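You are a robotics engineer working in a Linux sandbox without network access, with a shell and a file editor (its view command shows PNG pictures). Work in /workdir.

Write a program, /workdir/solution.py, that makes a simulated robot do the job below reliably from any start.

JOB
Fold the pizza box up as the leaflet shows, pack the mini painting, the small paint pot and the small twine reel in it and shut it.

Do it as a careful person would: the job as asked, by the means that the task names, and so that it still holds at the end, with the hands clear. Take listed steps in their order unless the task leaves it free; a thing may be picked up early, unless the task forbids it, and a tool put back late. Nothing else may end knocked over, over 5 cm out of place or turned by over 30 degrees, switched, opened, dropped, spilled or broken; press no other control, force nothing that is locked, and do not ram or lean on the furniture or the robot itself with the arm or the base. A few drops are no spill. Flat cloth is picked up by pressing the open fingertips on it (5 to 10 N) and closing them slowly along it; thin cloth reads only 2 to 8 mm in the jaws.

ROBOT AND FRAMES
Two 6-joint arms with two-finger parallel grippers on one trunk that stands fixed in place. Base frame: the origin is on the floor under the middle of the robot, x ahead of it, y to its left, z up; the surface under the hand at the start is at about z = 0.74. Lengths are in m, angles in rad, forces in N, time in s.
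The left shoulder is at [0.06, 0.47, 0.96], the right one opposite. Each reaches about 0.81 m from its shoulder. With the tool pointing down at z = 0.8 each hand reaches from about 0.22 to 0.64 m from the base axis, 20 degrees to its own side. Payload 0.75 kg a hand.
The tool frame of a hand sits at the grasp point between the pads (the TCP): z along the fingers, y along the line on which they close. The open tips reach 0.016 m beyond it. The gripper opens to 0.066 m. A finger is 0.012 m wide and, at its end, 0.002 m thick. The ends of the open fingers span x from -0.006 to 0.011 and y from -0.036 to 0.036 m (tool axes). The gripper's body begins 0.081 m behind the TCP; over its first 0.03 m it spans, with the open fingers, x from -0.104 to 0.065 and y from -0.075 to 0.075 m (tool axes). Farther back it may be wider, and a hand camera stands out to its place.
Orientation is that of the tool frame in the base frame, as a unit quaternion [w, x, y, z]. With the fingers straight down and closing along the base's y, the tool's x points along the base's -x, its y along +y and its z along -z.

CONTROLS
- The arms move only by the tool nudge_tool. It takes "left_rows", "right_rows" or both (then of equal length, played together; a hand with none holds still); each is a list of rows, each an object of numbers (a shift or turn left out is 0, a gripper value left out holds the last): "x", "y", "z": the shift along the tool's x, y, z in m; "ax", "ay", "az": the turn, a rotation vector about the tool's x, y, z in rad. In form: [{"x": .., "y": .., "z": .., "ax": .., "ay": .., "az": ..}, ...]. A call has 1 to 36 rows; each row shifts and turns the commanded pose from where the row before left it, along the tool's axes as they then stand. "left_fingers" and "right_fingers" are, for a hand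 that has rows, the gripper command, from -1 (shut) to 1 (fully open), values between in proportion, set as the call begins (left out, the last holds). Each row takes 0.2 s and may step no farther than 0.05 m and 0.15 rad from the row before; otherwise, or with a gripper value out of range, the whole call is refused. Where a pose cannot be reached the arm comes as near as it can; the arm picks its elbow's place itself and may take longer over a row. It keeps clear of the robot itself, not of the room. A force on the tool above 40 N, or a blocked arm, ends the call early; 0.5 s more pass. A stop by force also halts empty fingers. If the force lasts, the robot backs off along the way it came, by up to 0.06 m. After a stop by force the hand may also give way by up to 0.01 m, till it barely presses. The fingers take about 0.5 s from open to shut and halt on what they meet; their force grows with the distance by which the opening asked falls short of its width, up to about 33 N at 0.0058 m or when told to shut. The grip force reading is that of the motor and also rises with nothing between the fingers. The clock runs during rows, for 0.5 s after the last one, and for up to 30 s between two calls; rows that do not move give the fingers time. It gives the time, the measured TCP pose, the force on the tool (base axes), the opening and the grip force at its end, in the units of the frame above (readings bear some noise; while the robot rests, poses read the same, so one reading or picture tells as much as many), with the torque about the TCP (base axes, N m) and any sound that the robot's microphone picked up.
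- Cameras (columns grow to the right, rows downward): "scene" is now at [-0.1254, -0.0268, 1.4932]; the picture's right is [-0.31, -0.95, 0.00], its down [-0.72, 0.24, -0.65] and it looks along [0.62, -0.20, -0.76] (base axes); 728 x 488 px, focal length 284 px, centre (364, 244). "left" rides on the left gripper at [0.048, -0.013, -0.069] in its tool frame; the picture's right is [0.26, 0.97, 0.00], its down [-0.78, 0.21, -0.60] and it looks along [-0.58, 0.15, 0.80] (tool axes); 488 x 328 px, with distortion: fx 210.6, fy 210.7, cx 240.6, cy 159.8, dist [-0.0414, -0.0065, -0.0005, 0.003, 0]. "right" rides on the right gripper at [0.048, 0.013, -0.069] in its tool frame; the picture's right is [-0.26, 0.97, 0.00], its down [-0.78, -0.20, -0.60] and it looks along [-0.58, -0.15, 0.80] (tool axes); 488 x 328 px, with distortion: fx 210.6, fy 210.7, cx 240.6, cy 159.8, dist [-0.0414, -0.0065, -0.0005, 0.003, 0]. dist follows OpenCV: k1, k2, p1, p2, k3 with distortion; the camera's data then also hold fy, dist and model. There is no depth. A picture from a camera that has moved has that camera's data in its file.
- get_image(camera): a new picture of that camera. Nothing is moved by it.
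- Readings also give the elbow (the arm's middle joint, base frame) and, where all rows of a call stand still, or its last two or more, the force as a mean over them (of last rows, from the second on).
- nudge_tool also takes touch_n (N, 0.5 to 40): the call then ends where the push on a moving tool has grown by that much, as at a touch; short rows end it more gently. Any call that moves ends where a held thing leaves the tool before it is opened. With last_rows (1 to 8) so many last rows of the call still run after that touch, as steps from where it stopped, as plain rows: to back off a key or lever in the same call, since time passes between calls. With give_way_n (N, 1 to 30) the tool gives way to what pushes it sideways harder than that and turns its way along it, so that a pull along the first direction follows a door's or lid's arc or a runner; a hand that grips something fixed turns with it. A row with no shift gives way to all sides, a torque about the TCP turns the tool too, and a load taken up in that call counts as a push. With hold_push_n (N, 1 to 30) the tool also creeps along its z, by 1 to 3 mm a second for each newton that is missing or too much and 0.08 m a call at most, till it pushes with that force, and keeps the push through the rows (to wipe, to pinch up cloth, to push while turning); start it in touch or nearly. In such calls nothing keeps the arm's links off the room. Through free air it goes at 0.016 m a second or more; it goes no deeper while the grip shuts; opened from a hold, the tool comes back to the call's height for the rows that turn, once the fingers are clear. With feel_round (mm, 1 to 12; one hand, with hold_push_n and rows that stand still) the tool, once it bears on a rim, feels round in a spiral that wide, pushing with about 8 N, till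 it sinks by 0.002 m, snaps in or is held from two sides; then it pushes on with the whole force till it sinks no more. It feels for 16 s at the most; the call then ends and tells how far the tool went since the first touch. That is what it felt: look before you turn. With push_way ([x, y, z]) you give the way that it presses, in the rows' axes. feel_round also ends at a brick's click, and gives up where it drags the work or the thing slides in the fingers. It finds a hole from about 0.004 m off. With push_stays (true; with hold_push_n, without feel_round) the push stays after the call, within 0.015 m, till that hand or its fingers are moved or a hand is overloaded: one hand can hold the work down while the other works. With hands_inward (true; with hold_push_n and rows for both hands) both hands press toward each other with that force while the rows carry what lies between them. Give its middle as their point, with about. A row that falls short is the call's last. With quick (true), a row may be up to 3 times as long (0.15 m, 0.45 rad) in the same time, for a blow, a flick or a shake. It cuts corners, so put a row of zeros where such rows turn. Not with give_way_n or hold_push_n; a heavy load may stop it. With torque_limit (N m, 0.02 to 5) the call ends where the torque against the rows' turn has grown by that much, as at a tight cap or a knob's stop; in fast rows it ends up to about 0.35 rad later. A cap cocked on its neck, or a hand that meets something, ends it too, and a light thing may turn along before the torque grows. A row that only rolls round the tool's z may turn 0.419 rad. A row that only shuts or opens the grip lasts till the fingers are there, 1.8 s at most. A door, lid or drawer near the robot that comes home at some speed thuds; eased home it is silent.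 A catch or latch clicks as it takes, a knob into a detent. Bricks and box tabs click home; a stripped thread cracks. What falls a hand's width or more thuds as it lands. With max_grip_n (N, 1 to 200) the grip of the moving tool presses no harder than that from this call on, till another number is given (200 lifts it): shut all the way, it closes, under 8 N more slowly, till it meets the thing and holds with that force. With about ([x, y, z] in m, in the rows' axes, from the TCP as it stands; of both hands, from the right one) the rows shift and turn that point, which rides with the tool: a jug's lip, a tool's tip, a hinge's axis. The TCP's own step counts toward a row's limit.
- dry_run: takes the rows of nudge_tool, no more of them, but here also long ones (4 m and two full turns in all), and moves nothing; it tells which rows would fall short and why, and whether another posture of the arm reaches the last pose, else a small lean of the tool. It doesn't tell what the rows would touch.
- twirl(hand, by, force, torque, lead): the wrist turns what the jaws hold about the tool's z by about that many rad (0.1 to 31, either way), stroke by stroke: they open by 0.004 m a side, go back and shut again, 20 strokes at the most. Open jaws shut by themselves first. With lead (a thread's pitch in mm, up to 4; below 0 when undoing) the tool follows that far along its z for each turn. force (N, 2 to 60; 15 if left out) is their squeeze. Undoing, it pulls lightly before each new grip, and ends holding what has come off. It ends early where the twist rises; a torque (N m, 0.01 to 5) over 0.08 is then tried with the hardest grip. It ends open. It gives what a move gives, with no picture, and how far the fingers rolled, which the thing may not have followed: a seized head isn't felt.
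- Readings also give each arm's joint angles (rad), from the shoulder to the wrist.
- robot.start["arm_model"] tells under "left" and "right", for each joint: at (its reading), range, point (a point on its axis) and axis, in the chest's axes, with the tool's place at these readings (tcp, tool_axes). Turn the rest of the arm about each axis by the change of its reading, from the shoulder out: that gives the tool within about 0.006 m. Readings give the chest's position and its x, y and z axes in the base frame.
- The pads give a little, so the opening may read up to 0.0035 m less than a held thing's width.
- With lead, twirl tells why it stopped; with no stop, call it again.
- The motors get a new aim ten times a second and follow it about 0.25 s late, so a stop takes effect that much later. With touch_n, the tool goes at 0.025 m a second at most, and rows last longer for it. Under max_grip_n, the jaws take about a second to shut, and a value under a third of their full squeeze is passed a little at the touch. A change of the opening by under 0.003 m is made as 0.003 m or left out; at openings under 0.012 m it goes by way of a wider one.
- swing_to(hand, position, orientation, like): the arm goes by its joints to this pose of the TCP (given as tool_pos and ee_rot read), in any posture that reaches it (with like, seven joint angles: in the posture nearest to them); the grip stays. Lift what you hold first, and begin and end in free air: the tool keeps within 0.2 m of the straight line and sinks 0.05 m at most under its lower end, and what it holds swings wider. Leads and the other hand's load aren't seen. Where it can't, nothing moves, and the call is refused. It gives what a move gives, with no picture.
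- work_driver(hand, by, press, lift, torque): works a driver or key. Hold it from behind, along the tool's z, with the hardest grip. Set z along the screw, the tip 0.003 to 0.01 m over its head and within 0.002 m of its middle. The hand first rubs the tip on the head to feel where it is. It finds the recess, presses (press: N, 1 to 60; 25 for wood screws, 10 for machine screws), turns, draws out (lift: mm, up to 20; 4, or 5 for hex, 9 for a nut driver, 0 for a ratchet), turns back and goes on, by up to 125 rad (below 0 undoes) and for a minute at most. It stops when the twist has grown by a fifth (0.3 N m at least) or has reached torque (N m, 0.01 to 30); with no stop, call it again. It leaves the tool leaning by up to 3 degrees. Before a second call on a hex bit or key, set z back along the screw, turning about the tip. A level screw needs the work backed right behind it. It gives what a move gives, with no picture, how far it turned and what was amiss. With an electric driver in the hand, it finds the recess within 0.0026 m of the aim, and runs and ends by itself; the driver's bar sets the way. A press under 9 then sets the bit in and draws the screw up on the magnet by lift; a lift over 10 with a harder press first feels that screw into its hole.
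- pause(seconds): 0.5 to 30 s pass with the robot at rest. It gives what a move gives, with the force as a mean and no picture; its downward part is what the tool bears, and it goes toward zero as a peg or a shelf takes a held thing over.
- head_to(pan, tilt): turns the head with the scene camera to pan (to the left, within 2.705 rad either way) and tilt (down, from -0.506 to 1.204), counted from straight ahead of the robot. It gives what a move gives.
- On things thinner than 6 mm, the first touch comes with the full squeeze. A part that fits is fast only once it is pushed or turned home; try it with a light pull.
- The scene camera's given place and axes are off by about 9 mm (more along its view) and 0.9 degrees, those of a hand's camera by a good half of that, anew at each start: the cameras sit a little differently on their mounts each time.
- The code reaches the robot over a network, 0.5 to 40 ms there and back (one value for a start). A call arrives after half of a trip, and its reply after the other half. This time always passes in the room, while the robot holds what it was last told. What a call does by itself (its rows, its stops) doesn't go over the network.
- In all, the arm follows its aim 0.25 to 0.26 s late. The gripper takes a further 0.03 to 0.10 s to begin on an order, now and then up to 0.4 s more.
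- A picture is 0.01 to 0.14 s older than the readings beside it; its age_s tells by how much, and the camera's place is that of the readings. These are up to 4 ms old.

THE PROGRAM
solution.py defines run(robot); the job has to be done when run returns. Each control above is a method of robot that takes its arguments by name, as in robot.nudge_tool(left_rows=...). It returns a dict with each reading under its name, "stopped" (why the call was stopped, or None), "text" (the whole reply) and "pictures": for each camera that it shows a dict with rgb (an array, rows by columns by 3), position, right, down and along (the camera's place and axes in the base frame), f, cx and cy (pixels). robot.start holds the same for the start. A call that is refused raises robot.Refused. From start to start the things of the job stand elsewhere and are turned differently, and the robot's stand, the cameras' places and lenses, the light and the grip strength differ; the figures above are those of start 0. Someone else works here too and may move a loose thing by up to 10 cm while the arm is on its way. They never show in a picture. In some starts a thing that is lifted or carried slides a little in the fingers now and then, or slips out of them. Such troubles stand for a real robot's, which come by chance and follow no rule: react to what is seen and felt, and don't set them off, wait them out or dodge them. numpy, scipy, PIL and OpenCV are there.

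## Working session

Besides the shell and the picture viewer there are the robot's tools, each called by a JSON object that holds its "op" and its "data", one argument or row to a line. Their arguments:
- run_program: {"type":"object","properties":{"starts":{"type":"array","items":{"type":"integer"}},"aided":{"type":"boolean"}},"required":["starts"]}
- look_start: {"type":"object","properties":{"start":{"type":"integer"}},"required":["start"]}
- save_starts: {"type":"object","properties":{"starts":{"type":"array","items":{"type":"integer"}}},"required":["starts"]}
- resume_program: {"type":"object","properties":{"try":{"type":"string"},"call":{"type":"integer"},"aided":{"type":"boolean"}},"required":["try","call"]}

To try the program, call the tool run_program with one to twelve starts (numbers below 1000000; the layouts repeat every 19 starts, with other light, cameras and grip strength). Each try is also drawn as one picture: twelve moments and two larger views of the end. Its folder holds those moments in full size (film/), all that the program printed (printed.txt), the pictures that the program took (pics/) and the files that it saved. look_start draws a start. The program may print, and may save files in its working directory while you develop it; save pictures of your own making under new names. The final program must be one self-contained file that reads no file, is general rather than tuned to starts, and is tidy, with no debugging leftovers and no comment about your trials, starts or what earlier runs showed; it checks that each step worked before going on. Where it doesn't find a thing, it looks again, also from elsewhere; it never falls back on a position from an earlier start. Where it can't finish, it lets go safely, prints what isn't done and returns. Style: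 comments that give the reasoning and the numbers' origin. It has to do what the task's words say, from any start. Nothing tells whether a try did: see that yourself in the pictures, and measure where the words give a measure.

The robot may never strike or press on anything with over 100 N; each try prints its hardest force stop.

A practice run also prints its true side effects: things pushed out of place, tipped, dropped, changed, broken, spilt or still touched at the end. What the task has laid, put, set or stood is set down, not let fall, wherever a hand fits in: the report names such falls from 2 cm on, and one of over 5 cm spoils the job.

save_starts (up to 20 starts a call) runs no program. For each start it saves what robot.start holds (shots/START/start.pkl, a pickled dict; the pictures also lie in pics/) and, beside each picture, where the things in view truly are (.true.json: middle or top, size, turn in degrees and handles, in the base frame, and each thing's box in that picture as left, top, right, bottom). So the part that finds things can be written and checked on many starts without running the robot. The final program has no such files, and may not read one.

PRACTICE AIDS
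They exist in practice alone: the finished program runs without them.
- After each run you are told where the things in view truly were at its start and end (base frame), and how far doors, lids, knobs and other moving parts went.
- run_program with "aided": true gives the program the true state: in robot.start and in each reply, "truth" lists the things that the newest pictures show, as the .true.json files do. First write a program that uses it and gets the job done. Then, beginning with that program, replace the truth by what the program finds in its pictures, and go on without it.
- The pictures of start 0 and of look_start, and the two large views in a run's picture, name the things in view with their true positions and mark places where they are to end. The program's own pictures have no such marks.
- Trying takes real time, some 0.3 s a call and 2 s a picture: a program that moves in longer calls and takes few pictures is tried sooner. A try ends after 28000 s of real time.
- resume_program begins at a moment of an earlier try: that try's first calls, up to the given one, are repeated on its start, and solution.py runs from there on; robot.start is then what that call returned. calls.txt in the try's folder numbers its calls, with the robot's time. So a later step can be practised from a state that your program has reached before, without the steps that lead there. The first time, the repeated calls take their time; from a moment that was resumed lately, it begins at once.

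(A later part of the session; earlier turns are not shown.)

View /workdir/runs/116_start17/sheet.png

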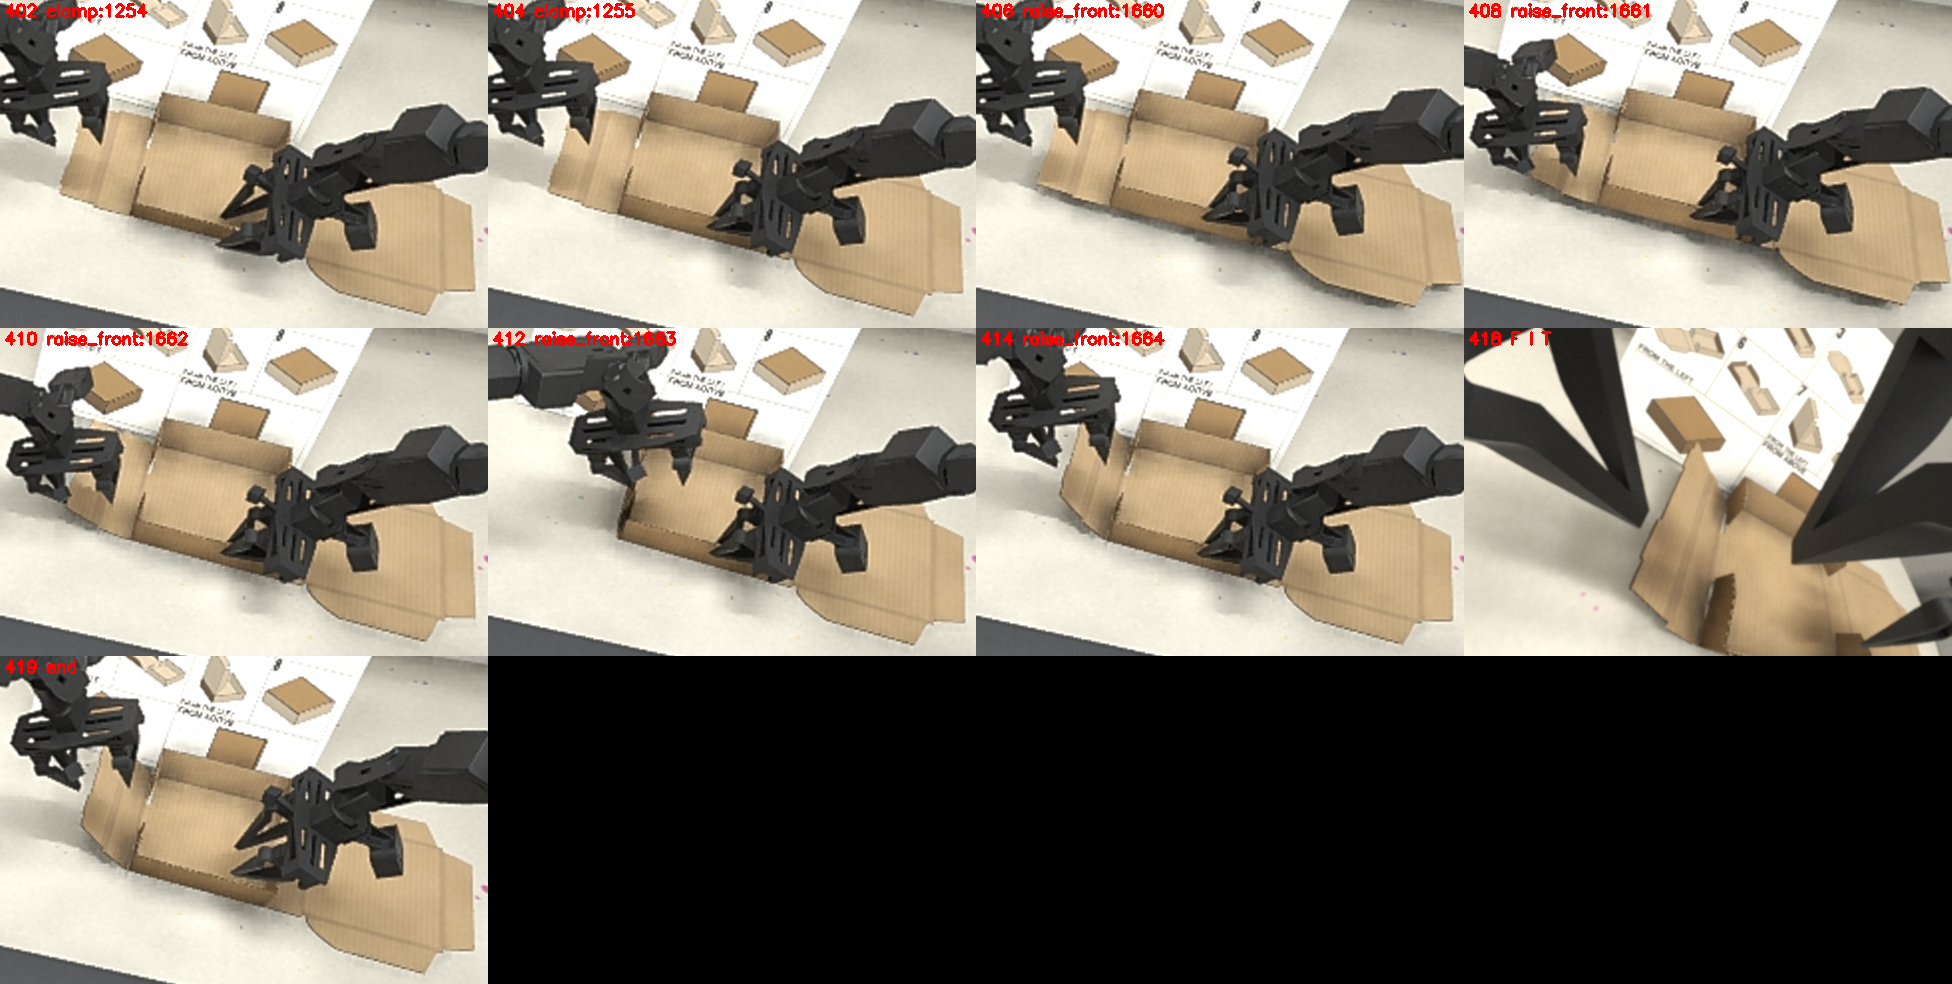

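```bash
cd /workdir; ls; wc -l src/*.py; cat harness.py
```

```text
__pycache__
bl.py
bl2.py
core.py
dev.py
ed.py
harness.py
lg.sh
mk.py
mont.py
old
ops.py
ov.py
pics
ra.py
rig.py
rl.py
runs
shots
solution.py
src
start0
steps.py
t1.py
t10.py
t11.py
t12.py
t13.py
t14.py
t15.py
t16.py
t17.py
t18.py
t19.py
t2.py
t20.py
t3.py
t4.py
t5.py
t6.py
t7.py
t8.py
t9.py
tg.py
tk.py
tmp
tr.py
why.py
   239 src/a_base.py
   266 src/b_arm.py
   399 src/c_box.py
    86 src/d_room.py
   401 src/e_job.py
   468 src/f_fold.py
   292 src/g_pack.py
  2151 total
"""dev helpers: call counting, checkpoints, truth printing"""
import signal, time, pickle, os, sys, numpy as np, cv2, traceback
import core
from core import *
np.set_printoptions(precision=1,suppress=True,linewidth=200)
def _late(*a): raise SystemExit('WATCHDOG')
signal.signal(signal.SIGALRM,_late); T0=time.time(); LIMIT=[5000]
def pet():
    if time.time()-T0>LIMIT[0]: _late()
    signal.alarm(240)
class Spy:
    def __init__(s,robot,n=0):
        pet(); s.r=robot; s.n=n; s.start=robot.start; s.Refused=robot.Refused
        s.truth={t['name']:t for t in robot.start.get('truth',[])}; s.fresh={}; s.pics=[]; s.raw={}; s.last=robot.start; s.npic=0
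    def __getattr__(s,k):
        def f(**kw):
            s.n+=1; pet()
            r=getattr(s.r,k)(**kw)
            if k!='get_image': s.last=r
            else:
                s.npic+=1
                s.fresh={t['name']:t for t in r.get('truth',[])}; s.truth.update(s.fresh); s.raw[kw['camera']]=r['pictures'][kw['camera']]
            if r['stopped']: print('   [%d] STOPPED'%s.n,r['stopped'][:150],'@',caller())
            for l in r['text'].split('\n'):
                if any(w in l.lower() for w in ('sound','click','thud','hear','short','slip')): print('   [%d]'%s.n,l[:150],'@',caller())
            return r
        return f
def caller():
    fs=[f for f in traceback.extract_stack() if f.filename.endswith('core.py') and f.name not in ('play','move','follow','push','grip')]
    return ' '.join('%s:%d'%(f.name,f.lineno) for f in fs[-3:])
def save(job,name):
    r=job.robot; job.robot=None
    pickle.dump((r.n,{k:[t.place for t in v] if k=='things' else v for k,v in job.__dict__.items() if k!='look'}),open(f'ck_{name}.pkl','wb')); job.robot=r
    print('CHECKPOINT',name,'call',r.n,'t=%.0f real %.0f cpu %.0f'%(r.last['time'],time.time()-T0,time.process_time()))
def load(robot,path,cls=None):
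    n,d=pickle.load(open('/workdir/runs/'+path+'.pkl','rb'))
    j=(cls or Dev).__new__(cls or Dev); j.__dict__.update(pinned=None,carrying=False,doubts=[],things=things_to_pack()); pl=d.pop('things',None); j.__dict__.update(d); [setattr(t,'place',p) for t,p in zip(j.things,pl or [])]; j.robot=Spy(robot,n)
    return j
TN={'left side':'far side','right side':'near side','left front ear':'far front ear','right front ear':'near front ear','left back ear':'far back ear','right back ear':'near back ear','front wall':'front','wall top':'top','inner wall':'inner','back wall':'back','lid':'lid','left lid wing':'far wing','right lid wing':'near wing','lid flap':'flap'}
SH={'far side':'fS','near side':'nS','far front ear':'fFE','near front ear':'nFE','far back ear':'fBE','near back ear':'nBE','front':'F','top':'T','inner':'I','back':'B','lid':'L','far wing':'fW','near wing':'nW','flap':'P'}
def true_angles(job):
    T=job.robot.truth
    return {v:T['pizza box '+k]['now'] for k,v in TN.items() if 'pizza box '+k in T}
def true_place(job):
    b=job.robot.truth.get('pizza box')
    return np.array([*b['centre'][:2],wrap(np.radians(b['yaw']+180))]) if b else None
def keep_pic(job,cam,tag):
    p=job.robot.raw[cam]; im=p['rgb'][...,::-1].copy()
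    if cam=='scene':
        c=Camera.of(p).project(np.array([job.box.place[0],job.box.place[1]-0.05,0.79])); k=p['f']*0.4
        M=np.array([[k/244,0,c[0]-k],[0,k/244,c[1]-k*328/488]])
        im=cv2.warpAffine(im,M,(488,328),flags=cv2.INTER_CUBIC|cv2.WARP_INVERSE_MAP)
    else: im=im[::-1,::-1].copy()
    cv2.putText(im,'%d %s'%(job.robot.n,tag),(4,16),0,0.55,(0,0,255),2)
    job.robot.pics.append(im); P=job.robot.pics[-16:]; w=4 if len(P)>6 else 3
    P=P+[im*0]*(-len(P)%w)
    cv2.imwrite('sheet.png',np.vstack([np.hstack(P[i:i+w]) for i in range(0,len(P),w)]))
def snap(job,cam='scene',tag=''):
    job.robot.get_image(camera=cam); keep_pic(job,cam,tag)
    print('[%d]'%job.robot.n,tag,' '.join('%s=%.0f'%(SH[k],v) for k,v in true_angles(job).items() if abs(v)>1),true_place(job)*[1000,1000,57.3] if true_place(job) is not None else '')
_track=core.track
JOB=[None]
def logged_track(box,above,camera,guesses,arm=None,near=None):
    j=JOB[0]; t=time.process_time(); out=_track(box,above,camera,guesses,arm,near); b,play,share=out
    if j is None: return out
    ta,tp=true_angles(j),true_place(j)
    worked={n for g in guesses for n in g}
    s=' '.join('%s=%.0f'%(SH[k],b[k])+('(%+.0f)'%(b[k]-ta[k]) if k in ta and abs(b[k]-ta[k])>2.5 else '')+('!!' if k in ta and abs(b[k]-ta[k])>8 else '') for k in SH if k in worked or abs(b[k]-box[k])>4 or abs(b[k]-ta.get(k,b[k]))>4)
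    e=''
    if tp is not None:
        d=(b.place-tp)*[1000,1000,57.3]
        if getattr(j,'gauge',None) is None: j.gauge=d
        e='err %s'%(d-j.gauge)
    print('[%d] look %s %s | at %s %s play %.0f share %.2f %.1fs'%(j.robot.n,arm.name[0] if arm else '-',s,np.round(b.place*[1000,1000,57.3]),e,np.abs(play).max()*1e3,share,time.process_time()-t))
    import copy
    pickle.dump(dict(box=(box.place,box.angles),above=j.robot.raw['scene'],err=j.scene_error,guesses=guesses,arm=arm,near=(j.robot.raw[arm.name],near.joints,near.width) if arm else None,truth=(tp,ta),gauge=getattr(j,'gauge',None),out=(b.place,b.angles,play,share)),open('look_%04d.pkl'%j.robot.n,'wb'))
    if guesses or share<0.6: keep_pic(j,arm.name if arm else 'scene',' '.join(SH[k] for k in worked))
    return out
core.track=logged_track
Base=getattr(core,'Job',Folder)
TRACE=[None]
class Dev(Base):
    def play(self,arm,*a,**k):
        try: return super().play(arm,*a,**k)
        finally:
            c=caller()
            if TRACE[0] and TRACE[0](arm,c): trace(self,arm,c.split()[-1])
    def swing(self,arm,p,R):
        if arm.lost: print('   resync',arm.name[0],np.round((arm.pose()[0]-arm.forward(arm.goal)[0])*1e3))
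        return super().swing(arm,p,R)
    def look(self,*a,**k):
        JOB[0]=self; return super().look(*a,**k)
    def shift(self,arm,handle,place):
        print('[%d] shift'%self.robot.n,arm.name[0],'press' if handle.force.any() else 'clamp',handle.at,'from',np.round(self.box.place*[1000,1000,57.3]),'to',np.round(place*[1000,1000,57.3]))
        return super().shift(arm,handle,place)
    def prepare(self,works,drift=np.zeros(3)):
        t=time.process_time(); k=super().prepare(works,drift); here=self.box.place[None]
        print('[%d] prepared %s: %d rooms'%(self.robot.n,sys._getframe(1).f_code.co_name,k),np.array([self.room_for(w,here)[0] for w in works])*1e3,'box %.1f'%(self.room_for_box(here,drift)[0]*1e3),'%.1fs'%(time.process_time()-t))
        return k
def rep(j,a,tag=''):
    L=j.robot.last; t=[j.where(a,finger(s,a.width)) for s in (1,-1)]
    print(f'[{j.robot.n}]',tag,'tips',t[0],t[1],'w %.1f'%(a.width*1e3),'F',j.box.R.T@np.array(L[a.name+'_contact_force']),'grip',L[a.name+'_grip_force'])
STEPS=[('cal',lambda j:j.survey()),
 ('fs',lambda j:j.fold_up('far side',80)),('ns',lambda j:j.fold_up('near side',79)),
 ('e1',lambda j:j.fold_ear('near','back')),('e2',lambda j:j.fold_ear('far','back')),('e3',lambda j:j.fold_ear('far','front')),('e4',lambda j:j.fold_ear('near','front')),
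 ('rf',lambda j:j.raise_front()),('roll',lambda j:j.roll_front()),
 ('fw',lambda j:j.fold_up('far wing',85)),('nw',lambda j:j.fold_up('near wing',85)),('flap',lambda j:j.fold_up('flap',44,125)),
 ('back',lambda j:j.raise_back()),('pack',lambda j:j.pack()),('lid',lambda j:j.shut_lid())]
def quiet():
    global OUT
    OUT=sys.stdout; sys.stdout=open('log.txt','w',buffering=1)
def go(robot,ck=None,last=None,steps=None):
    quiet()
    steps=steps or STEPS; names=[n for n,_ in steps]
    if robot.start['time']>1 and not ck: ck=find_ck(robot); print('from',ck)
    if ck: j=load(robot,ck); first=names.index(ck.split('ck_')[1])+1
    else: j=Dev(Spy(robot)); first=0
    JOB[0]=j
    try:
        for n,f in steps[first:names.index(last)+1 if last else None]:
            f(j); save(j,n)
    except (Stuck,Stopped,robot.Refused) as e:
        print('FAILED in',n,repr(e),traceback.format_exc()[-500:] if not isinstance(e,Stuck) else '')
    if j.box is not None: snap(j,'scene','end')
    print(''.join(open('log.txt').readlines()[-2:]),file=OUT)
    return j
def full(robot,last=None):
    """as core.run, with checkpoints"""
    quiet(); names=[n for n,_ in STEPS]
    if robot.start['time']>1: ck=find_ck(robot); print('from',ck); j=load(robot,ck); first=names.index(ck.split('ck_')[1])+1
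    else: j=Dev(Spy(robot)); first=0
    JOB[0]=j
    def wrap_(n,f):
        def g(): f(); save(j,n)
        return n,g
    st=[wrap_(n,f) for n,(_,f) in zip(names,j.steps())][first:names.index(last)+1 if last else None]
    undone=j.work(st); print('UNDONE',undone)
    if j.box is not None: snap(j,'scene','end')
    print(''.join(open('log.txt').readlines()[-2:]),file=OUT)
def angle_now(j,name,arm=None):
    for c in ([arm.name] if arm else [])+['scene']:
        j.robot.get_image(camera=c)
        k=[a for a,b in TN.items() if b==name][0]
        if 'pizza box '+k in j.robot.fresh: return j.robot.fresh['pizza box '+k]['now']
    return np.nan
def verbose_pinch(name):
    st=Pinch.step
    def step(p,tilt,width,opening,grip,down,*a,**k):
        try: st(p,tilt,width,opening,grip,down,*a,**k)
        finally:
            j=p.bench; L=j.robot.last; t=[j.where(p.arm,finger(s*p.side,p.arm.width)) for s in (1,-1)]
            an=angle_now(j,name or p.name,p.arm); b=j.robot.fresh.get('pizza box')
            print('  [%d] t%.1f op %s g%d in %s out %s w %.1f F %s sq %.0f | %.0f'%(j.robot.n,tilt,opening and round(opening),grip,t[0],t[1],p.width,np.round(j.box.R.T@np.array(L['right_contact_force'])),p.arm.squeeze,an),b['centre'][:2] if b else '')
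    Pinch.step=step

def trace(j,a,tag):
    L=j.robot.last; t=[j.where(a,finger(s,a.width)) for s in (1,-1)]; n=j.robot.n
    gp,gR=a.forward(a.goal); miss=(a.pose()[0]-gp)@j.box.R/MM
    old=true_angles(j)
    for c in CAMS:
        c=a.name if c=='hand' else c
        j.robot.get_image(camera=c); keep_pic(j,c,tag)
    tp=true_place(j); d=np.r_[(tp[:2]-j.box.place[:2])@j.box.R[:2,:2]*1e3,np.degrees(tp[2]-j.box.place[2])]+(j.gauge*0 if getattr(j,'gauge',None) is not None else 0)
    print(f'  [{n}]',tag,a.name[0],np.round(t[0]),np.round(t[1]),'miss',np.round(miss),'w%.0f'%(a.width*1e3),'F',np.round(j.box.R.T@np.array(L[a.name+'_contact_force'])),'g%.0f'%L[a.name+'_grip_force'],'|',' '.join('%s=%.1f'%(SH[k],v) for k,v in true_angles(j).items() if abs(v-old.get(k,0))>0.7),'box',np.round(d),'z%.0f'%((j.robot.truth['pizza box']['centre'][2]-0.741)*1e3))
CAMS=['scene']
def find_ck(robot):
    import glob,re
    for f in sorted(glob.glob('/workdir/runs/*/log.txt'),reverse=True):
        for m in re.finditer(r'CHECKPOINT (\w+) call (\d+) t=(\d+)',open(f).read()):
            if abs(int(m[3])-robot.start['time'])<2.5:
                p=f.split('/')[-2]+'/ck_'+m[1]
                a=pickle.load(open('/workdir/runs/'+p+'.pkl','rb'))[1]['arms']['right']
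                if np.abs(a.forward(a.joints)[0]-robot.start['right_tool_pos']).max()<0.003: return p
    raise SystemExit('no checkpoint')

def limited(n,f):
    def g(j):
        k=[0]; look=j.look
        def l(arm=None,guesses=()):
            look(arm,guesses); k[0]+=bool(guesses)
            if k[0]>=n: raise Stuck('enough')
        j.look=l
        try: f(j)
        finally: del j.look
    return g
def on(arm,*names,cam='scene'):
    CAMS[:]=[cam]
    TRACE[0]=lambda a,c: arm in(a.name,'both') and any(n in c for n in names) and not any(n in c for n in('prepare','approach','travel','leave','withdraw','hold_down'))
S=dict(STEPS)

_find=Thing.find
def logged_find(t,shot,camera,near,reach):
    ok=_find(t,shot,camera,near,reach); j=JOB[0]
    if j is None: return ok
    T=j.robot.fresh.get(t.name); e=''
    if ok and T: e='err %s'%(np.round((t.place[:2]-T['centre'][:2])*1e3))+(' turn %.0f'%np.degrees(wrap(2*(t.place[2]-np.radians(T['yaw']+90)))/2) if not t.radius else '')+(' tilt %s'%T['tilt'] if T.get('tilt') else '')
    if not ok or shot.name!='scene' or (T and np.abs(t.place[:2]-T['centre'][:2]).max()>0.006): print('[%d] find'%j.robot.n,t.name.split()[-1],shot.name,np.round(t.place*[1e3,1e3,57.3]) if ok else 'NONE %s'%(T and T['centre']),e)
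    if shot.name!='scene' or not ok:
        keep_pic(j,shot.name,t.name.split()[-1]); pickle.dump((j.robot.raw[shot.name],camera,near,reach,t.name,T),open('find_%04d.pkl'%j.robot.n,'wb'))
    return ok
Thing.find=logged_find
_plan=Job.plan_holds
def logged_plan(j,t):
    R,pose=_plan(j,t); f=lambda R:'turn %.0f lean %.0f'%(np.degrees(np.arctan2(-R[0,1],R[1,1])),np.degrees(np.arccos(-R[2,2])))
    print('[%d] plan'%j.robot.n,t.name,'take',f(R),'put',f(pose.R)); return R,pose
Job.plan_holds=logged_plan
_let=Job.let_go
def logged_let(j,t):
    print('[%d] let go'%j.robot.n,t.name,'fallen',t.fallen,'w %.1f'%(j.left.width*1e3),'at',j.where(j.left,GRIP),'F',j.robot.last['left_contact_force']); _let(j,t)
Job.let_go=logged_let
```

```bash
cd /workdir; cat src/f_fold.py
```

```text
# ---------------------------------------------------------------- folding

# The creases spring back: bent to an angle they come to rest at about 0.55 of it, less 5 degrees.
# So each has to be bent nearly double to stay upright.

FLAT = 4        # degrees below which a panel's edge is as good as on the table


class Pinch:
    """Folds a panel up with one hand: one fingertip pins the card inside the crease, the other takes the edge.

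    The hand tilts about the inner fingertip. Lengths are in mm, angles in degrees."""

    # Where to take each panel: a point of its crease, the way to its edge, and its width.
    PANELS = {"far side": ((91.6, 0, 3), U, 48), "near side": ((-91.6, 0, 3), -U, 48),
              "far wing": ((87, -250, 3), U, 40), "near wing": ((-87, -250, 3), -U, 40),
              "flap": ((0, -327.4, 3), -V, 40.2)}

    def __init__(self, bench, name, side):
        self.bench, self.arm, self.name, self.side = bench, bench.right, name, side
        self.crease, self.out, self.length = self.PANELS[name]
        self.anchor = self.inside(18)
        self.tilt, self.eased = 0.0, 0.0

    def inside(self, by):
        return self.crease - self.out * (by + 2)        # the fingertip is 2 mm thick

    def pose(self, tilt, width, force=(0, 0, 0), anchor=None):
        R = tool_axes(self.out * sind(tilt) - UP * cosd(tilt), -self.side * (self.out * cosd(tilt) + UP * sind(tilt)))
        return Pose(self.anchor if anchor is None else anchor, R, finger(self.side, (width + 4) * MM), force, width * MM)

    def extremes(self):
        near, far = self.inside(13), self.inside(self.length + 2)
        return [self.pose(0, 66, anchor=near), self.pose(-4, 66, anchor=near), self.pose(25, 50, anchor=near),
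                self.pose(50, 50, anchor=near), self.pose(50, 15, anchor=near), self.pose(36, 20, anchor=far)]

    @property
    def width(self):
        return self.arm.width / MM

    def land(self, inside, tilt, width, force):
        self.anchor, self.tilt, self.eased = self.inside(inside), tilt, 0.0
        pose = self.pose(tilt, width)
        self.bench.follow(self.arm, [pose.at_height(70), pose.at_height(9)], pose.width, max_grip_n=200)
        self.bench.push(self.arm, [pose.but(force=-UP * f) for f in np.linspace(3, 0.7 * force, 3)], most=26)
        self.settle()

    def settle(self):
        """Takes the spot that the inner fingertip has come to as its own."""
        self.anchor = self.bench.landed(self.arm, self.pose(self.tilt, self.width), 4).at

    def step(self, tilt, width, opening, grip, down, inward=0.0, rate=5.0, rows=1, most=31):
        """Tilts on, `rate` degrees a row, while the inner fingertip stays pressed on its spot.

        width is what the jaws are expected to come to, opening what they are told."""
        # A call ends at a force reading of 40 N, so press less while it is over 31.
        excess = self.arm.force - 31
        self.eased = max(0.0, self.eased + (excess if excess > 0 else excess / 2))
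        force = -UP * max(8, down - self.eased) - self.out * inward
        rows = max(rows, int(abs(tilt - self.tilt) / rate) + 1)
        widths = np.linspace(self.width if abs(width - self.width) <= 5 else width, width, rows + 1)[1:]
        poses = [self.pose(t, w, force) for t, w in zip(np.linspace(self.tilt, tilt, rows + 1)[1:], widths)]
        self.tilt = tilt
        self.bench.push(self.arm, poses, None if opening is None else opening * MM, most, max_grip_n=grip)

    def catch(self, angle, inside, down):
        """Lands astride the panel and closes lightly on its edge."""
        reach = self.length * cosd(angle)
        inside = min(inside, 63 - reach)
        width, tilt = inside + reach, -1.0
        self.land(inside, -3.6 if angle < FLAT else tilt, min(66, width + 4.5), down)
        if angle < FLAT:
            # Both fingertips bear now, one on the card and one on the table: ease the outer one
            # off the table, or it would stick there.
            inner, outer = (self.bench.where(self.arm, finger(s * self.side, self.arm.width)) for s in (1, -1))
            tilt = np.degrees((outer[2] - inner[2]) / self.width) + 0.45
            self.step(tilt, self.width, None, 200, down, rows=2)
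        self.step(tilt, width, width - 8, 9, down, 2, rows=3)
        self.settle()

    def loosen(self, angle, inside, grip):
        """From flat the edge comes along only by friction on the pad's very tip.

        That takes a squeeze of some 20 N, which the inner finger holds only if it presses with all it may."""
        self.catch(angle, inside, 26)
        self.step(self.tilt + 0.3, self.width, None, 9, 33, 3, rows=2, most=42)
        self.step(self.tilt, self.width - 1, self.width - 8, grip, 33, 0.3 * grip, rows=2, most=42)
        for tilt, down in ((5, 33), (11, 33), (17, 30), (23, 27)):
            self.step(tilt, self.width - 0.4, None, grip, down, 0.3 * grip, rate=2.0, most=42)

    def lift(self, angle):
        """With the edge some way up the pad a light squeeze will do; more would push the card through."""
        self.catch(angle, 18, 24)
        inside = np.clip(self.width - self.length * cosd(angle), 0, 20)
        for tilt in (16, 32, 48):
            drop = min(inside * sind(tilt) + self.length * sind(angle), self.length)
            width = inside * cosd(tilt) + np.sqrt(self.length ** 2 - drop ** 2) - 2
            self.step(tilt, width, width - 8, 9, 24, 3, rate=2.5)

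    def close_on(self, angle, most_tilt, upto):
        """With the panel's edge well up the outer pad, closing the jaws bends it on."""
        inside = min(self.length + 2, 60 - self.length * cosd(angle))
        self.land(inside, 0, 66, 17)
        last = None
        angles = np.arange(angle + 8, upto + 0.1)
        for a in angles:
            tilt = np.clip(a - (78 if angle < 60 else 88), 0, most_tilt)
            # The opening at which the pad touches the edge, or its tip the panel's face.
            width = ((self.length * cosd(a) + inside) * cosd(tilt) + (self.length * sind(a) - 1.5) * sind(tilt)
                     + 1.5 * sind(a - tilt))
            if a - tilt > 85:
                width = max(width, (inside * sind(a) + 1.5 * (1 + cosd(a))) / sind(a - tilt))
            if last is None or tilt - last[0] >= 16 or last[1] - width >= 8 or a == angles[-1]:
                last = (tilt, width)
                self.step(tilt, max(width, self.width - 9), max(0, width - 1), 12, 17, 2)

    def fold(self, angle, upto):
        self.close_on(angle, 50, upto)

    def flatten(self, angle, tilt):
        """With the inner finger beyond the panel's reach, the outer one lays it down; the less tilt, the flatter."""
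        self.close_on(angle, 36, 150)
        for t in np.linspace(36, tilt, int((36 - tilt) / 11) + 2):
            self.step(t, 20, 20, 200, 24, 3)

    def leave(self):
        """Lets the panel spring back slowly, so that it does not fling the box, and lifts the hand."""
        tilt, width = self.tilt, self.width
        n = int((66 - width) / 8) + 1
        for k in range(n + 1):
            now = width + (66 - width) * k / n
            with contextlib.suppress(Stopped):
                self.step(tilt * (1 - k / n), now, now if k else None, 12, 12)
        self.bench.withdraw(self.arm, OPEN)


def toward(angle):
    """The direction in the box's (v, z) plane at an angle from v."""
    return np.array([0, cosd(angle), sind(angle)])


def on_roll(front, rolled, out):
    """The point `out` mm from the roll on the inner wall's outside, the roll's two creases sharing `rolled`."""
    return (np.array([0, 96.4, 1.5]) + 48.2 * toward(front) + 6 * toward(front + rolled / 2)
            + out * toward(front + rolled) + 1.5 * toward(front + rolled - 90))


def on_lid(back, lid, out, off=0.0):
    """The point `out` mm from the lid's crease and `off` mm from the card's middle toward its outside."""
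    return (np.array([0, -96.5, 1.5]) + 48 * toward(180 - back) + out * toward(180 - back - lid)
            + off * toward(270 - back - lid))


def pitched(axis):
    """A tool that closes in the box's (v, z) plane, its body lying toward(axis) from its tips."""
    return tool_axes(-toward(axis), toward(axis - 90))


DOUBLE_WALL = 0.013     # the jaws read 8 mm on the rolled front wall


class Folder(Bench):
    """The leaflet's steps. Each is tried, looked at, and tried again where it fell short."""

    def fold_up(self, name, least, upto=141):
        """Steps 2 and 6: a side wall, wing or flap, till it rests at `least` degrees or more."""
        pinches = [Pinch(self, name, side) for side in (1, -1)]
        flattest = 24 if name.endswith("side") else 32
        holds = itertools.cycle(((18, 19), (18, 16), (12, 21), (18, 23), (12, 14)))
        for _ in range(24):
            if self.box[name] >= least:
                return
            pinch = pinches[self.prepare([[(self.right, p.extremes())] for p in pinches], -0.015 * pinches[0].out)]
            angle = self.box[name]
            with contextlib.suppress(Stopped):
                if angle < FLAT:
                    pinch.loosen(angle, *next(holds))
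                elif angle < 21:
                    pinch.lift(angle)
                elif angle < 62:
                    pinch.fold(angle, upto)
                else:
                    pinch.flatten(angle, flattest)
            pinch.leave()
            ears = [name.split()[0] + end + " ear" for end in (" front", " back") if name.endswith("side")]
            # A side wall that is laid right down presses its ears against the bottom and bends them outward.
            self.look(self.right, [{name: a, **dict.fromkeys(ears, b)} for a in range(0, 118, 3)
                                   for b in ((0, -10, -20) if a > 65 and ears else (0,))])
            if angle >= 62:
                flattest = max(5, flattest - 10)
            elif angle >= 21:
                upto = min(141, upto + 8)
        raise Stuck("the %s does not stay up" % name)

    def fold_ear(self, side, end):
        """Step 3: one finger sweeps the ear round, then the jaws squeeze it against the side wall.

        The left hand pins the front of the blank, or the box would just turn."""
        name, arm = "%s %s ear" % (side, end), self.right
        s, e = 1 if side == "far" else -1, 1 if end == "front" else -1
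        lean = 20 * (e > 0)     # the front ears are at the end of the arm's reach

        def pose(inward, beyond, z, width, out=0, yaw=0.0, force=0):
            """The outer fingertip, counted from the ear's crease; it pushes square to the ear."""
            at = (s * (91.7 - inward), e * (92.9 + beyond + (46 - z) * 0.7 * np.tan(np.radians(lean))), z)
            closing = rot_z(np.radians(s * e * yaw * (lean + 4))) @ U * e
            return Pose(at, leaning(s * out, -e * lean, closing), finger(s * e, width * MM),
                        force * unit([-s * beyond, -e * inward, 0]), width * MM)

        # Pushed near its top, the ear tips the side wall over and digs its lower corner into the card.
        # So the finger leans outward and turns with the ear, to touch it with its tip alone.
        behind = [pose(-50, 10, 14, 66), pose(-36, 30, 13, 66, 4, 0.5), pose(-14, 45, 12, 66, 10, 1)]
        sweep = [pose(-14, 45, 12, 40, 10, 1, 1), pose(10, 48, 12, 40, 10, 1, 4), pose(26, 38, 14, 40, 10, 0.7, 5),
                 pose(30, 22, 18, 40, 5, 0.2, 6), pose(24, 4, 20, 40, force=6)]
        # Nearly shut, the jaws come out past the ear's face, so that the inner finger gets behind it.
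        round_it = [([pose(16, 4, 20, 26)], 0.017),
                    ([pose(14, 4, 20, 12), pose(12, 20, 20, 12), pose(0, 21, 20, 12)], 0.017),
                    ([pose(-32, 21, 20, 56)], 0.022), ([pose(-32, 0, 20, 56), pose(-28, -30, 20, 56)], 0.01)]
        pins = [Pose((0, 185, 3), leaning(-10, lean, (-0.35, 1, 0)), width=0.0) for lean in (28, 38)]
        extremes = [behind[0], behind[2], sweep[2], round_it[2][0][0], round_it[3][0][1]]
        for _ in range(5):
            pin = pins[self.prepare([[(self.left, [pin]), (arm, extremes)] for pin in pins])]
            with contextlib.suppress(Stopped):
                self.hold_down(self.left, pin, 21)
                self.follow(arm, behind, OPEN, 0.01)
                self.push(arm, blended(sweep, 0.007) + sweep[-1:], 0.04)
                for poses, step in round_it:
                    self.follow(arm, poses, poses[0].width, step)
                self.grip(arm, 0.014 * (end == "front"), max_grip_n=10)
                self.grip(arm, 0.056, max_grip_n=200)
                self.follow(arm, [pose(-30, 22, 20, 56)])
            self.withdraw(arm, 0.056)
            self.withdraw(self.left)
            self.look(arm, [{name: a} for a in range(-45, 130, 4)])
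            if self.box[name] > 72:
                return
        raise Stuck("the %s does not stay in" % name)

    def look_at_front(self):
        self.look(self.left, [{"front": front, "top": rolled * 0.55, "inner": rolled * 0.45}
                              for front in range(0, 96, 6) for rolled in (0, 10, 20, 32, 46, 62, 80, 100, 125, 175)
                              if rolled <= 2 * front + 10])

    def pin_floor(self):
        return Pose((0, -65, 3), leaning(0, -30, U), width=0.0)

    def raise_front(self):
        """Step 4. The right hand tips the box up by a side wall, so that a finger of the left gets under the front."""
        right, left = self.right, self.left

        def finger_at(u, points):
            return [Pose((u, v, z), leaning(-10, 30, V), finger(1, OPEN)) for _, v, z in points]

        under = [(0, 215, 10), (0, 204, 3), (0, 191, 3), on_roll(10, 15, 40)]
        lift = [on_roll(front, 24, 40) for front in (30, 50, 70, 80)]
        away = lift[2:0:-1] + [(0, 170, 70), (0, 185, 80), (0, 185, 110)]
        clamps = [Pose((s * 91.6, -25, 28), leaning(0, -25, closing), width=0.045) for s in (-1, 1) for closing in (U, -U)]
        for _ in range(6):
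            if self.box["front"] > 28:
                return
            # Close to the wall that is held, the finger does not tip the box over.
            clamp = clamps[self.prepare([[(right, [clamp]), (left, finger_at(0.7 * clamp.at[0], [under[0], under[2], lift[-1]]))]
                                         for clamp in clamps])]
            u = 0.7 * clamp.at[0]
            with contextlib.suppress(Stopped):
                self.clamp(right, clamp, 26)
                self.follow(right, [clamp.but(clamp.at + 22 * UP)] * 2, step=0.008)
                self.follow(left, finger_at(u, under), OPEN, 0.007)
                self.follow(right, [clamp] * 2, step=0.008)
                self.follow(left, finger_at(u, lift), step=0.008)
                self.follow(left, finger_at(u, away))
            self.withdraw(left)
            self.withdraw(right, 0.04)
            self.look_at_front()
        raise Stuck("the front wall does not come up")

    def roll_front(self):
        """Step 5: one finger leads the inner wall over and down, and the jaws close it on the front wall."""
        arm = self.left

        def leading(front, rolled, out, lean, width, off=0):
            return Pose(on_roll(front, rolled, out) + off * toward(front + rolled - 90), leaning(-5, lean, V),
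                        finger(-1, width * MM), width=width * MM)

        def closing(v, z, lean, width, down):
            return Pose((0, v, z), leaning(-5, lean, V), finger(1, max(width, 9) * MM), (0, 0, -down), width * MM)

        # The roll presses the ears down and so draws the side walls upright, but only while the front
        # wall does not bear on them: the outer finger lets that lean back by 5 degrees at first.
        # The inner finger stays on the inner wall's face till that is 60 degrees down, or its edge would
        # jam on the pad; then it takes the edge itself, for the tabs drag on the bottom.
        over = [closing(*step) for step in ((104, 43, 19, 50, 3), (104, 38, 16, 45, 5), (103.5, 36, 10, 41, 7),
                                            (103, 33, 5, 36, 8), (101.5, 27, 0, 32, 8), (100, 19, 0, 28, 8),
                                            (99.5, 12, 0, 28, 7))]
        for _ in range(7):
            if self.heard.count("click") >= 2:
                self.box = self.box.bent({"front": 90, "top": 81, "inner": 98, "far side": 89, "near side": 89,
                                          "far front ear": 90, "near front ear": 90})
                return
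            front, rolled = self.box["front"], min(self.box["top"] + self.box["inner"], 115)
            if rolled < 45:
                start = leading(front, rolled + 5, 42, 40, 56, off=15)
                up = [leading(max(a, front), max(b, rolled), 42, lean, 56) for a, b, lean in
                      ((55, 22, 40), (72, 28, 35), (86, 35, 30), (86, 60, 22))]
            else:       # once it has been bent, the inner wall no longer drags the front wall up
                start = leading(front, rolled, 36, np.clip(195 - front - rolled, 15, 48), 60, off=15)
                up = [leading(a, rolled, 36, np.clip(195 - a - rolled, 15, 48), 48) for a in np.linspace(front, 83, 4)]
            self.prepare([[(self.right, [self.pin_floor()]),
                           (arm, [start.at_height(start.at[2] + 30), start, over[0], over[4], closing(99, 5, 0, 9, 0)])]])
            with contextlib.suppress(Stopped):
                self.hold_down(self.right, self.pin_floor(), 20)
                self.follow(arm, [start], start.width)
                self.follow(arm, up, up[0].width, 0.008)
                for each in over[0 if rolled < 70 else 2:]:
                    self.push(arm, [each] * 2, each.width, max_grip_n=200)
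                for gap in (27, 23, 23):
                    for each in (closing(99, 4.5, 0, gap, 8), closing(99, 5, 0, 19, 0), closing(99, 6, 0, 0, -1)):
                        self.push(arm, [each] * (2 if each.width else 4), each.width)
                    if not DOUBLE_WALL < arm.width < 0.024:
                        break
                if arm.width < DOUBLE_WALL:
                    self.click_home()
            self.let_go_of_front()
            if self.heard.count("click") < 2:
                self.look_at_front()
        raise Stuck("the inner wall does not click home")

    def click_home(self):
        """The tabs go into their slots when the pads, squeezing the double wall, are pushed down along it."""
        arm = self.left
        for u, grip in ((0, 20), (0, 17), (0, 24), (25, 24), (-25, 24), (0, 30)):
            astride = Pose((u, 93.5, 24), leaning(-5, 0, V), width=0.016)
            self.follow(arm, [astride, astride], astride.width, 0.006)
            self.grip(arm, 0.0, max_grip_n=grip)
            self.grip(arm, 0.0)
            for force, rows in ((16, 3), (30, 3), (8, 2)):
                self.push(arm, [astride.but(astride.at - 12 * UP, -UP * force)] * rows, most=36)
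            if self.heard.count("click") >= 2:
                return

    def let_go_of_front(self):
        if self.left.width < DOUBLE_WALL:
            self.withdraw(self.left, 0.03)
        else:       # the inner wall will spring back: make room for it
            with contextlib.suppress(Stopped):
                self.follow(self.left, [Pose((0, 76, max(20, self.where(self.left)[2])), leaning(-5, 0, V))], OPEN)
            self.withdraw(self.left, OPEN)
        self.withdraw(self.right)

    def look_at_lid(self, flaps):
        self.look(None, [{"back": back, "lid": lid, "flap": flap}
                         for back in range(0, 93, 6) for lid in range(0, min(back + 13, 97), 6)
                         for flap in ([88] if back + lid > 165 else flaps)])

    def raise_back(self):
        """Step 7, while the left hand pins the bottom: the right lifts the lid by its flap, then forks it over."""
        arm = self.right
        pin = Pose((0, 10, 3), leaning(0, 35, V), width=0.0)

        def by_flap(back, out=20):
            flap = 180 - back - self.box["flap"]
            return Pose(on_lid(back, 0, 183 + min(4, 0.15 * back)) + out * toward(flap),
                        pitched(flap + min(12, 0.3 * back)), width=0.04)

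        def fork(back, lid, out, off, axis):
            return Pose(on_lid(back, lid, out, off), pitched(axis), finger(-1, OPEN))

        over = [fork(*step) for step in ((35, 3, 165, 2, 145), (55, 7, 162, 2, 135), (70, 10, 160, 2, 120),
                                         (85, 15, 160, 2, 100), (90, 33, 160, 2, 82))]
        back_again = [fork(*step) for step in ((85, 15, 160, 2, 100), (60, 12, 160, 2, 122), (38, 10, 165, 5, 138),
                                               (38, 10, 225, 5, 138))]
        for _ in range(6):
            back, lid = self.box["back"], self.box["lid"]
            if back + lid > 35:
                return
            if back + lid < 9:
                self.prepare([[(self.left, [pin]), (arm, [by_flap(0, 70), by_flap(0), by_flap(58)])]])
                with contextlib.suppress(Stopped):
                    self.hold_down(self.left, pin, 15)
                    self.follow(arm, [by_flap(0, 70), by_flap(0)], 0.04)
                    self.grip(arm, 0.0, max_grip_n=20)
                    self.follow(arm, [by_flap(a) for a in np.r_[np.linspace(5, 58, 11), np.linspace(53, 18, 7)]], step=0.02)
                    self.grip(arm, 0.04, max_grip_n=200)
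                    self.follow(arm, [by_flap(18, 75)], step=0.02)
            else:
                under = [fork(back, lid, *step) for step in
                         ((215, -90, 110), (225, -20, 125), (205, 15, 135), (168, 12, 140))]
                self.prepare([[(self.left, [pin]), (arm, under[:2] + over[::2])]])
                with contextlib.suppress(Stopped):
                    self.hold_down(self.left, pin, 15)
                    self.follow(arm, under, OPEN, 0.02)
                    self.follow(arm, over + back_again)
            self.withdraw(arm, max(0.04, arm.width))
            self.withdraw(self.left)
            self.look_at_lid([self.box["flap"]])
        raise Stuck("the back wall does not stay up")

    def shut_lid(self):
        """Step 8. The right hand lays the lid down with one finger while its other backs the box.

        The left first stops the box from sliding forward, then wipes the flap in behind the front wall.
        The lid has no catch: it holds because the flap springs against the inner wall."""
        right, left = self.right, self.left

        def lean(back, lid, out, off, axis, force=0):
            return Pose(on_lid(back, lid, out, off), pitched(axis), finger(1, 0.06), force * toward(90 - back - lid), 0.06)

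        def press(force, *lids):
            return [lean(90, lid, 52, 2, 170 - 0.7 * lid, force) for lid in lids]

        def backing(v, axis):
            return Pose((0, v, 37), pitched(axis), finger(-1, 0.06), width=0.06)

        def wipe(v, z, tilt, inward=0, down=0):
            """The fingertips' narrow sides; tilted by 11 degrees these stand upright."""
            return Pose((0, v, z), leaning(-3, tilt, -U), np.array([0.008, 0, 0.017]), (0, -inward, -down), 0.04)

        stop = Pose((0, 115, 40), leaning(-5, 55, V), width=0.0)
        # The flap's edge passes the wall's top when the lid is at 77 degrees, and by then has to hang straight down.
        flap_in = [wipe(135, 72, 5), wipe(110, 72, 5, 1), wipe(95, 72, 10, 2), wipe(82, 73, 18, 3)]
        flap_down = [flap_in[-1], wipe(82, 60, 24, 4, 1)]
        on_top = wipe(68, 49, 22)
        for _ in range(6):
            back, lid, flap = (self.box[name] for name in ("back", "lid", "flap"))
            if back > 82 and lid > 84:
                return
            if lid < 25:
                behind = [lean(back, lid, *step) for step in
                          ((235, 70, 150), (215, 45, 150), (130, 30, 155), (105, 15, 160))]
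                over = [lean(*step) for step in ((55, 14, 90, 2, 162), (70, 20, 75, 2, 160), (85, 25, 62, 2, 150),
                                                 (90, 35, 55, 2, 142), (90, 48, 52, 2, 136))]
            else:       # a lid that has sprung open is bent already: the lower finger pushes the back wall up
                behind = [backing(-195, 150).hover(), backing(-195, 150)]
                over = [backing(-140, 150), backing(-105, 150), backing(-99, 140)]
            ready = np.clip(81 - 0.225 * flap, 65, 75)      # the flap's edge then stands 20 mm over the fingertips
            self.prepare([[(left, [stop, stop.but((0, 100, 32))]), (left, [flap_in[1], flap_down[1], on_top.hover()]),
                           (right, [behind[0], behind[-1]] + over[::2] + press(0, 90))]])
            with contextlib.suppress(Stopped):
                self.follow(left, [stop.but((0, 112, 32)), stop.but((0, 100, 32))], 0.0, 0.008)
                self.follow(right, behind, 0.06, 0.02)
                self.follow(right, over)
                self.insist(right, press(4, *np.linspace(57, ready, 4)))
                self.follow(left, [stop.but((0, 150, 50)), stop.but((0, 170, 90))], step=0.02)
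                self.box = self.box.bent({"back": 90, "lid": ready})
                self.travel(left, left.reach(*wipe(150, 90, 10).tool(self.box.place)), 0.04)
                self.follow(left, flap_in[:1], step=0.02)
                self.insist(left, blended(flap_in, 0.006))
                self.push(right, press(9, 72, 75))
                holding_in = self.insist(left, blended(flap_down, 0.005))
                # Fingertips that nothing holds back have slipped over the flap: pressing on would flatten it.
                if self.where(left, on_top.point)[1] > 68:
                    # The flap sticks to the fingertips, but slides down past them while they move sideways.
                    self.push(right, press(14, 79, 81))
                    for width in (0.064, 0.02, 0.064, 0.04):
                        self.play(left, [holding_in] * 2, width)
                    self.insist(right, press(14, 81))
                    self.follow(left, [wipe(110, 66, 20), wipe(120, 100, 15)])
                    self.insist(right, press(9, 86, 90))
                    self.follow(left, [on_top.at_height(100), on_top.at_height(60)])
                    self.push(left, [on_top.but(force=-UP * down) for down in (4, 8, 8)])
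            self.withdraw(left)
            self.withdraw(right)
            for arm in (left, right):
                self.park(arm)
            self.look_at_lid((10, 35, 60))
        raise Stuck("the lid does not stay shut")
```

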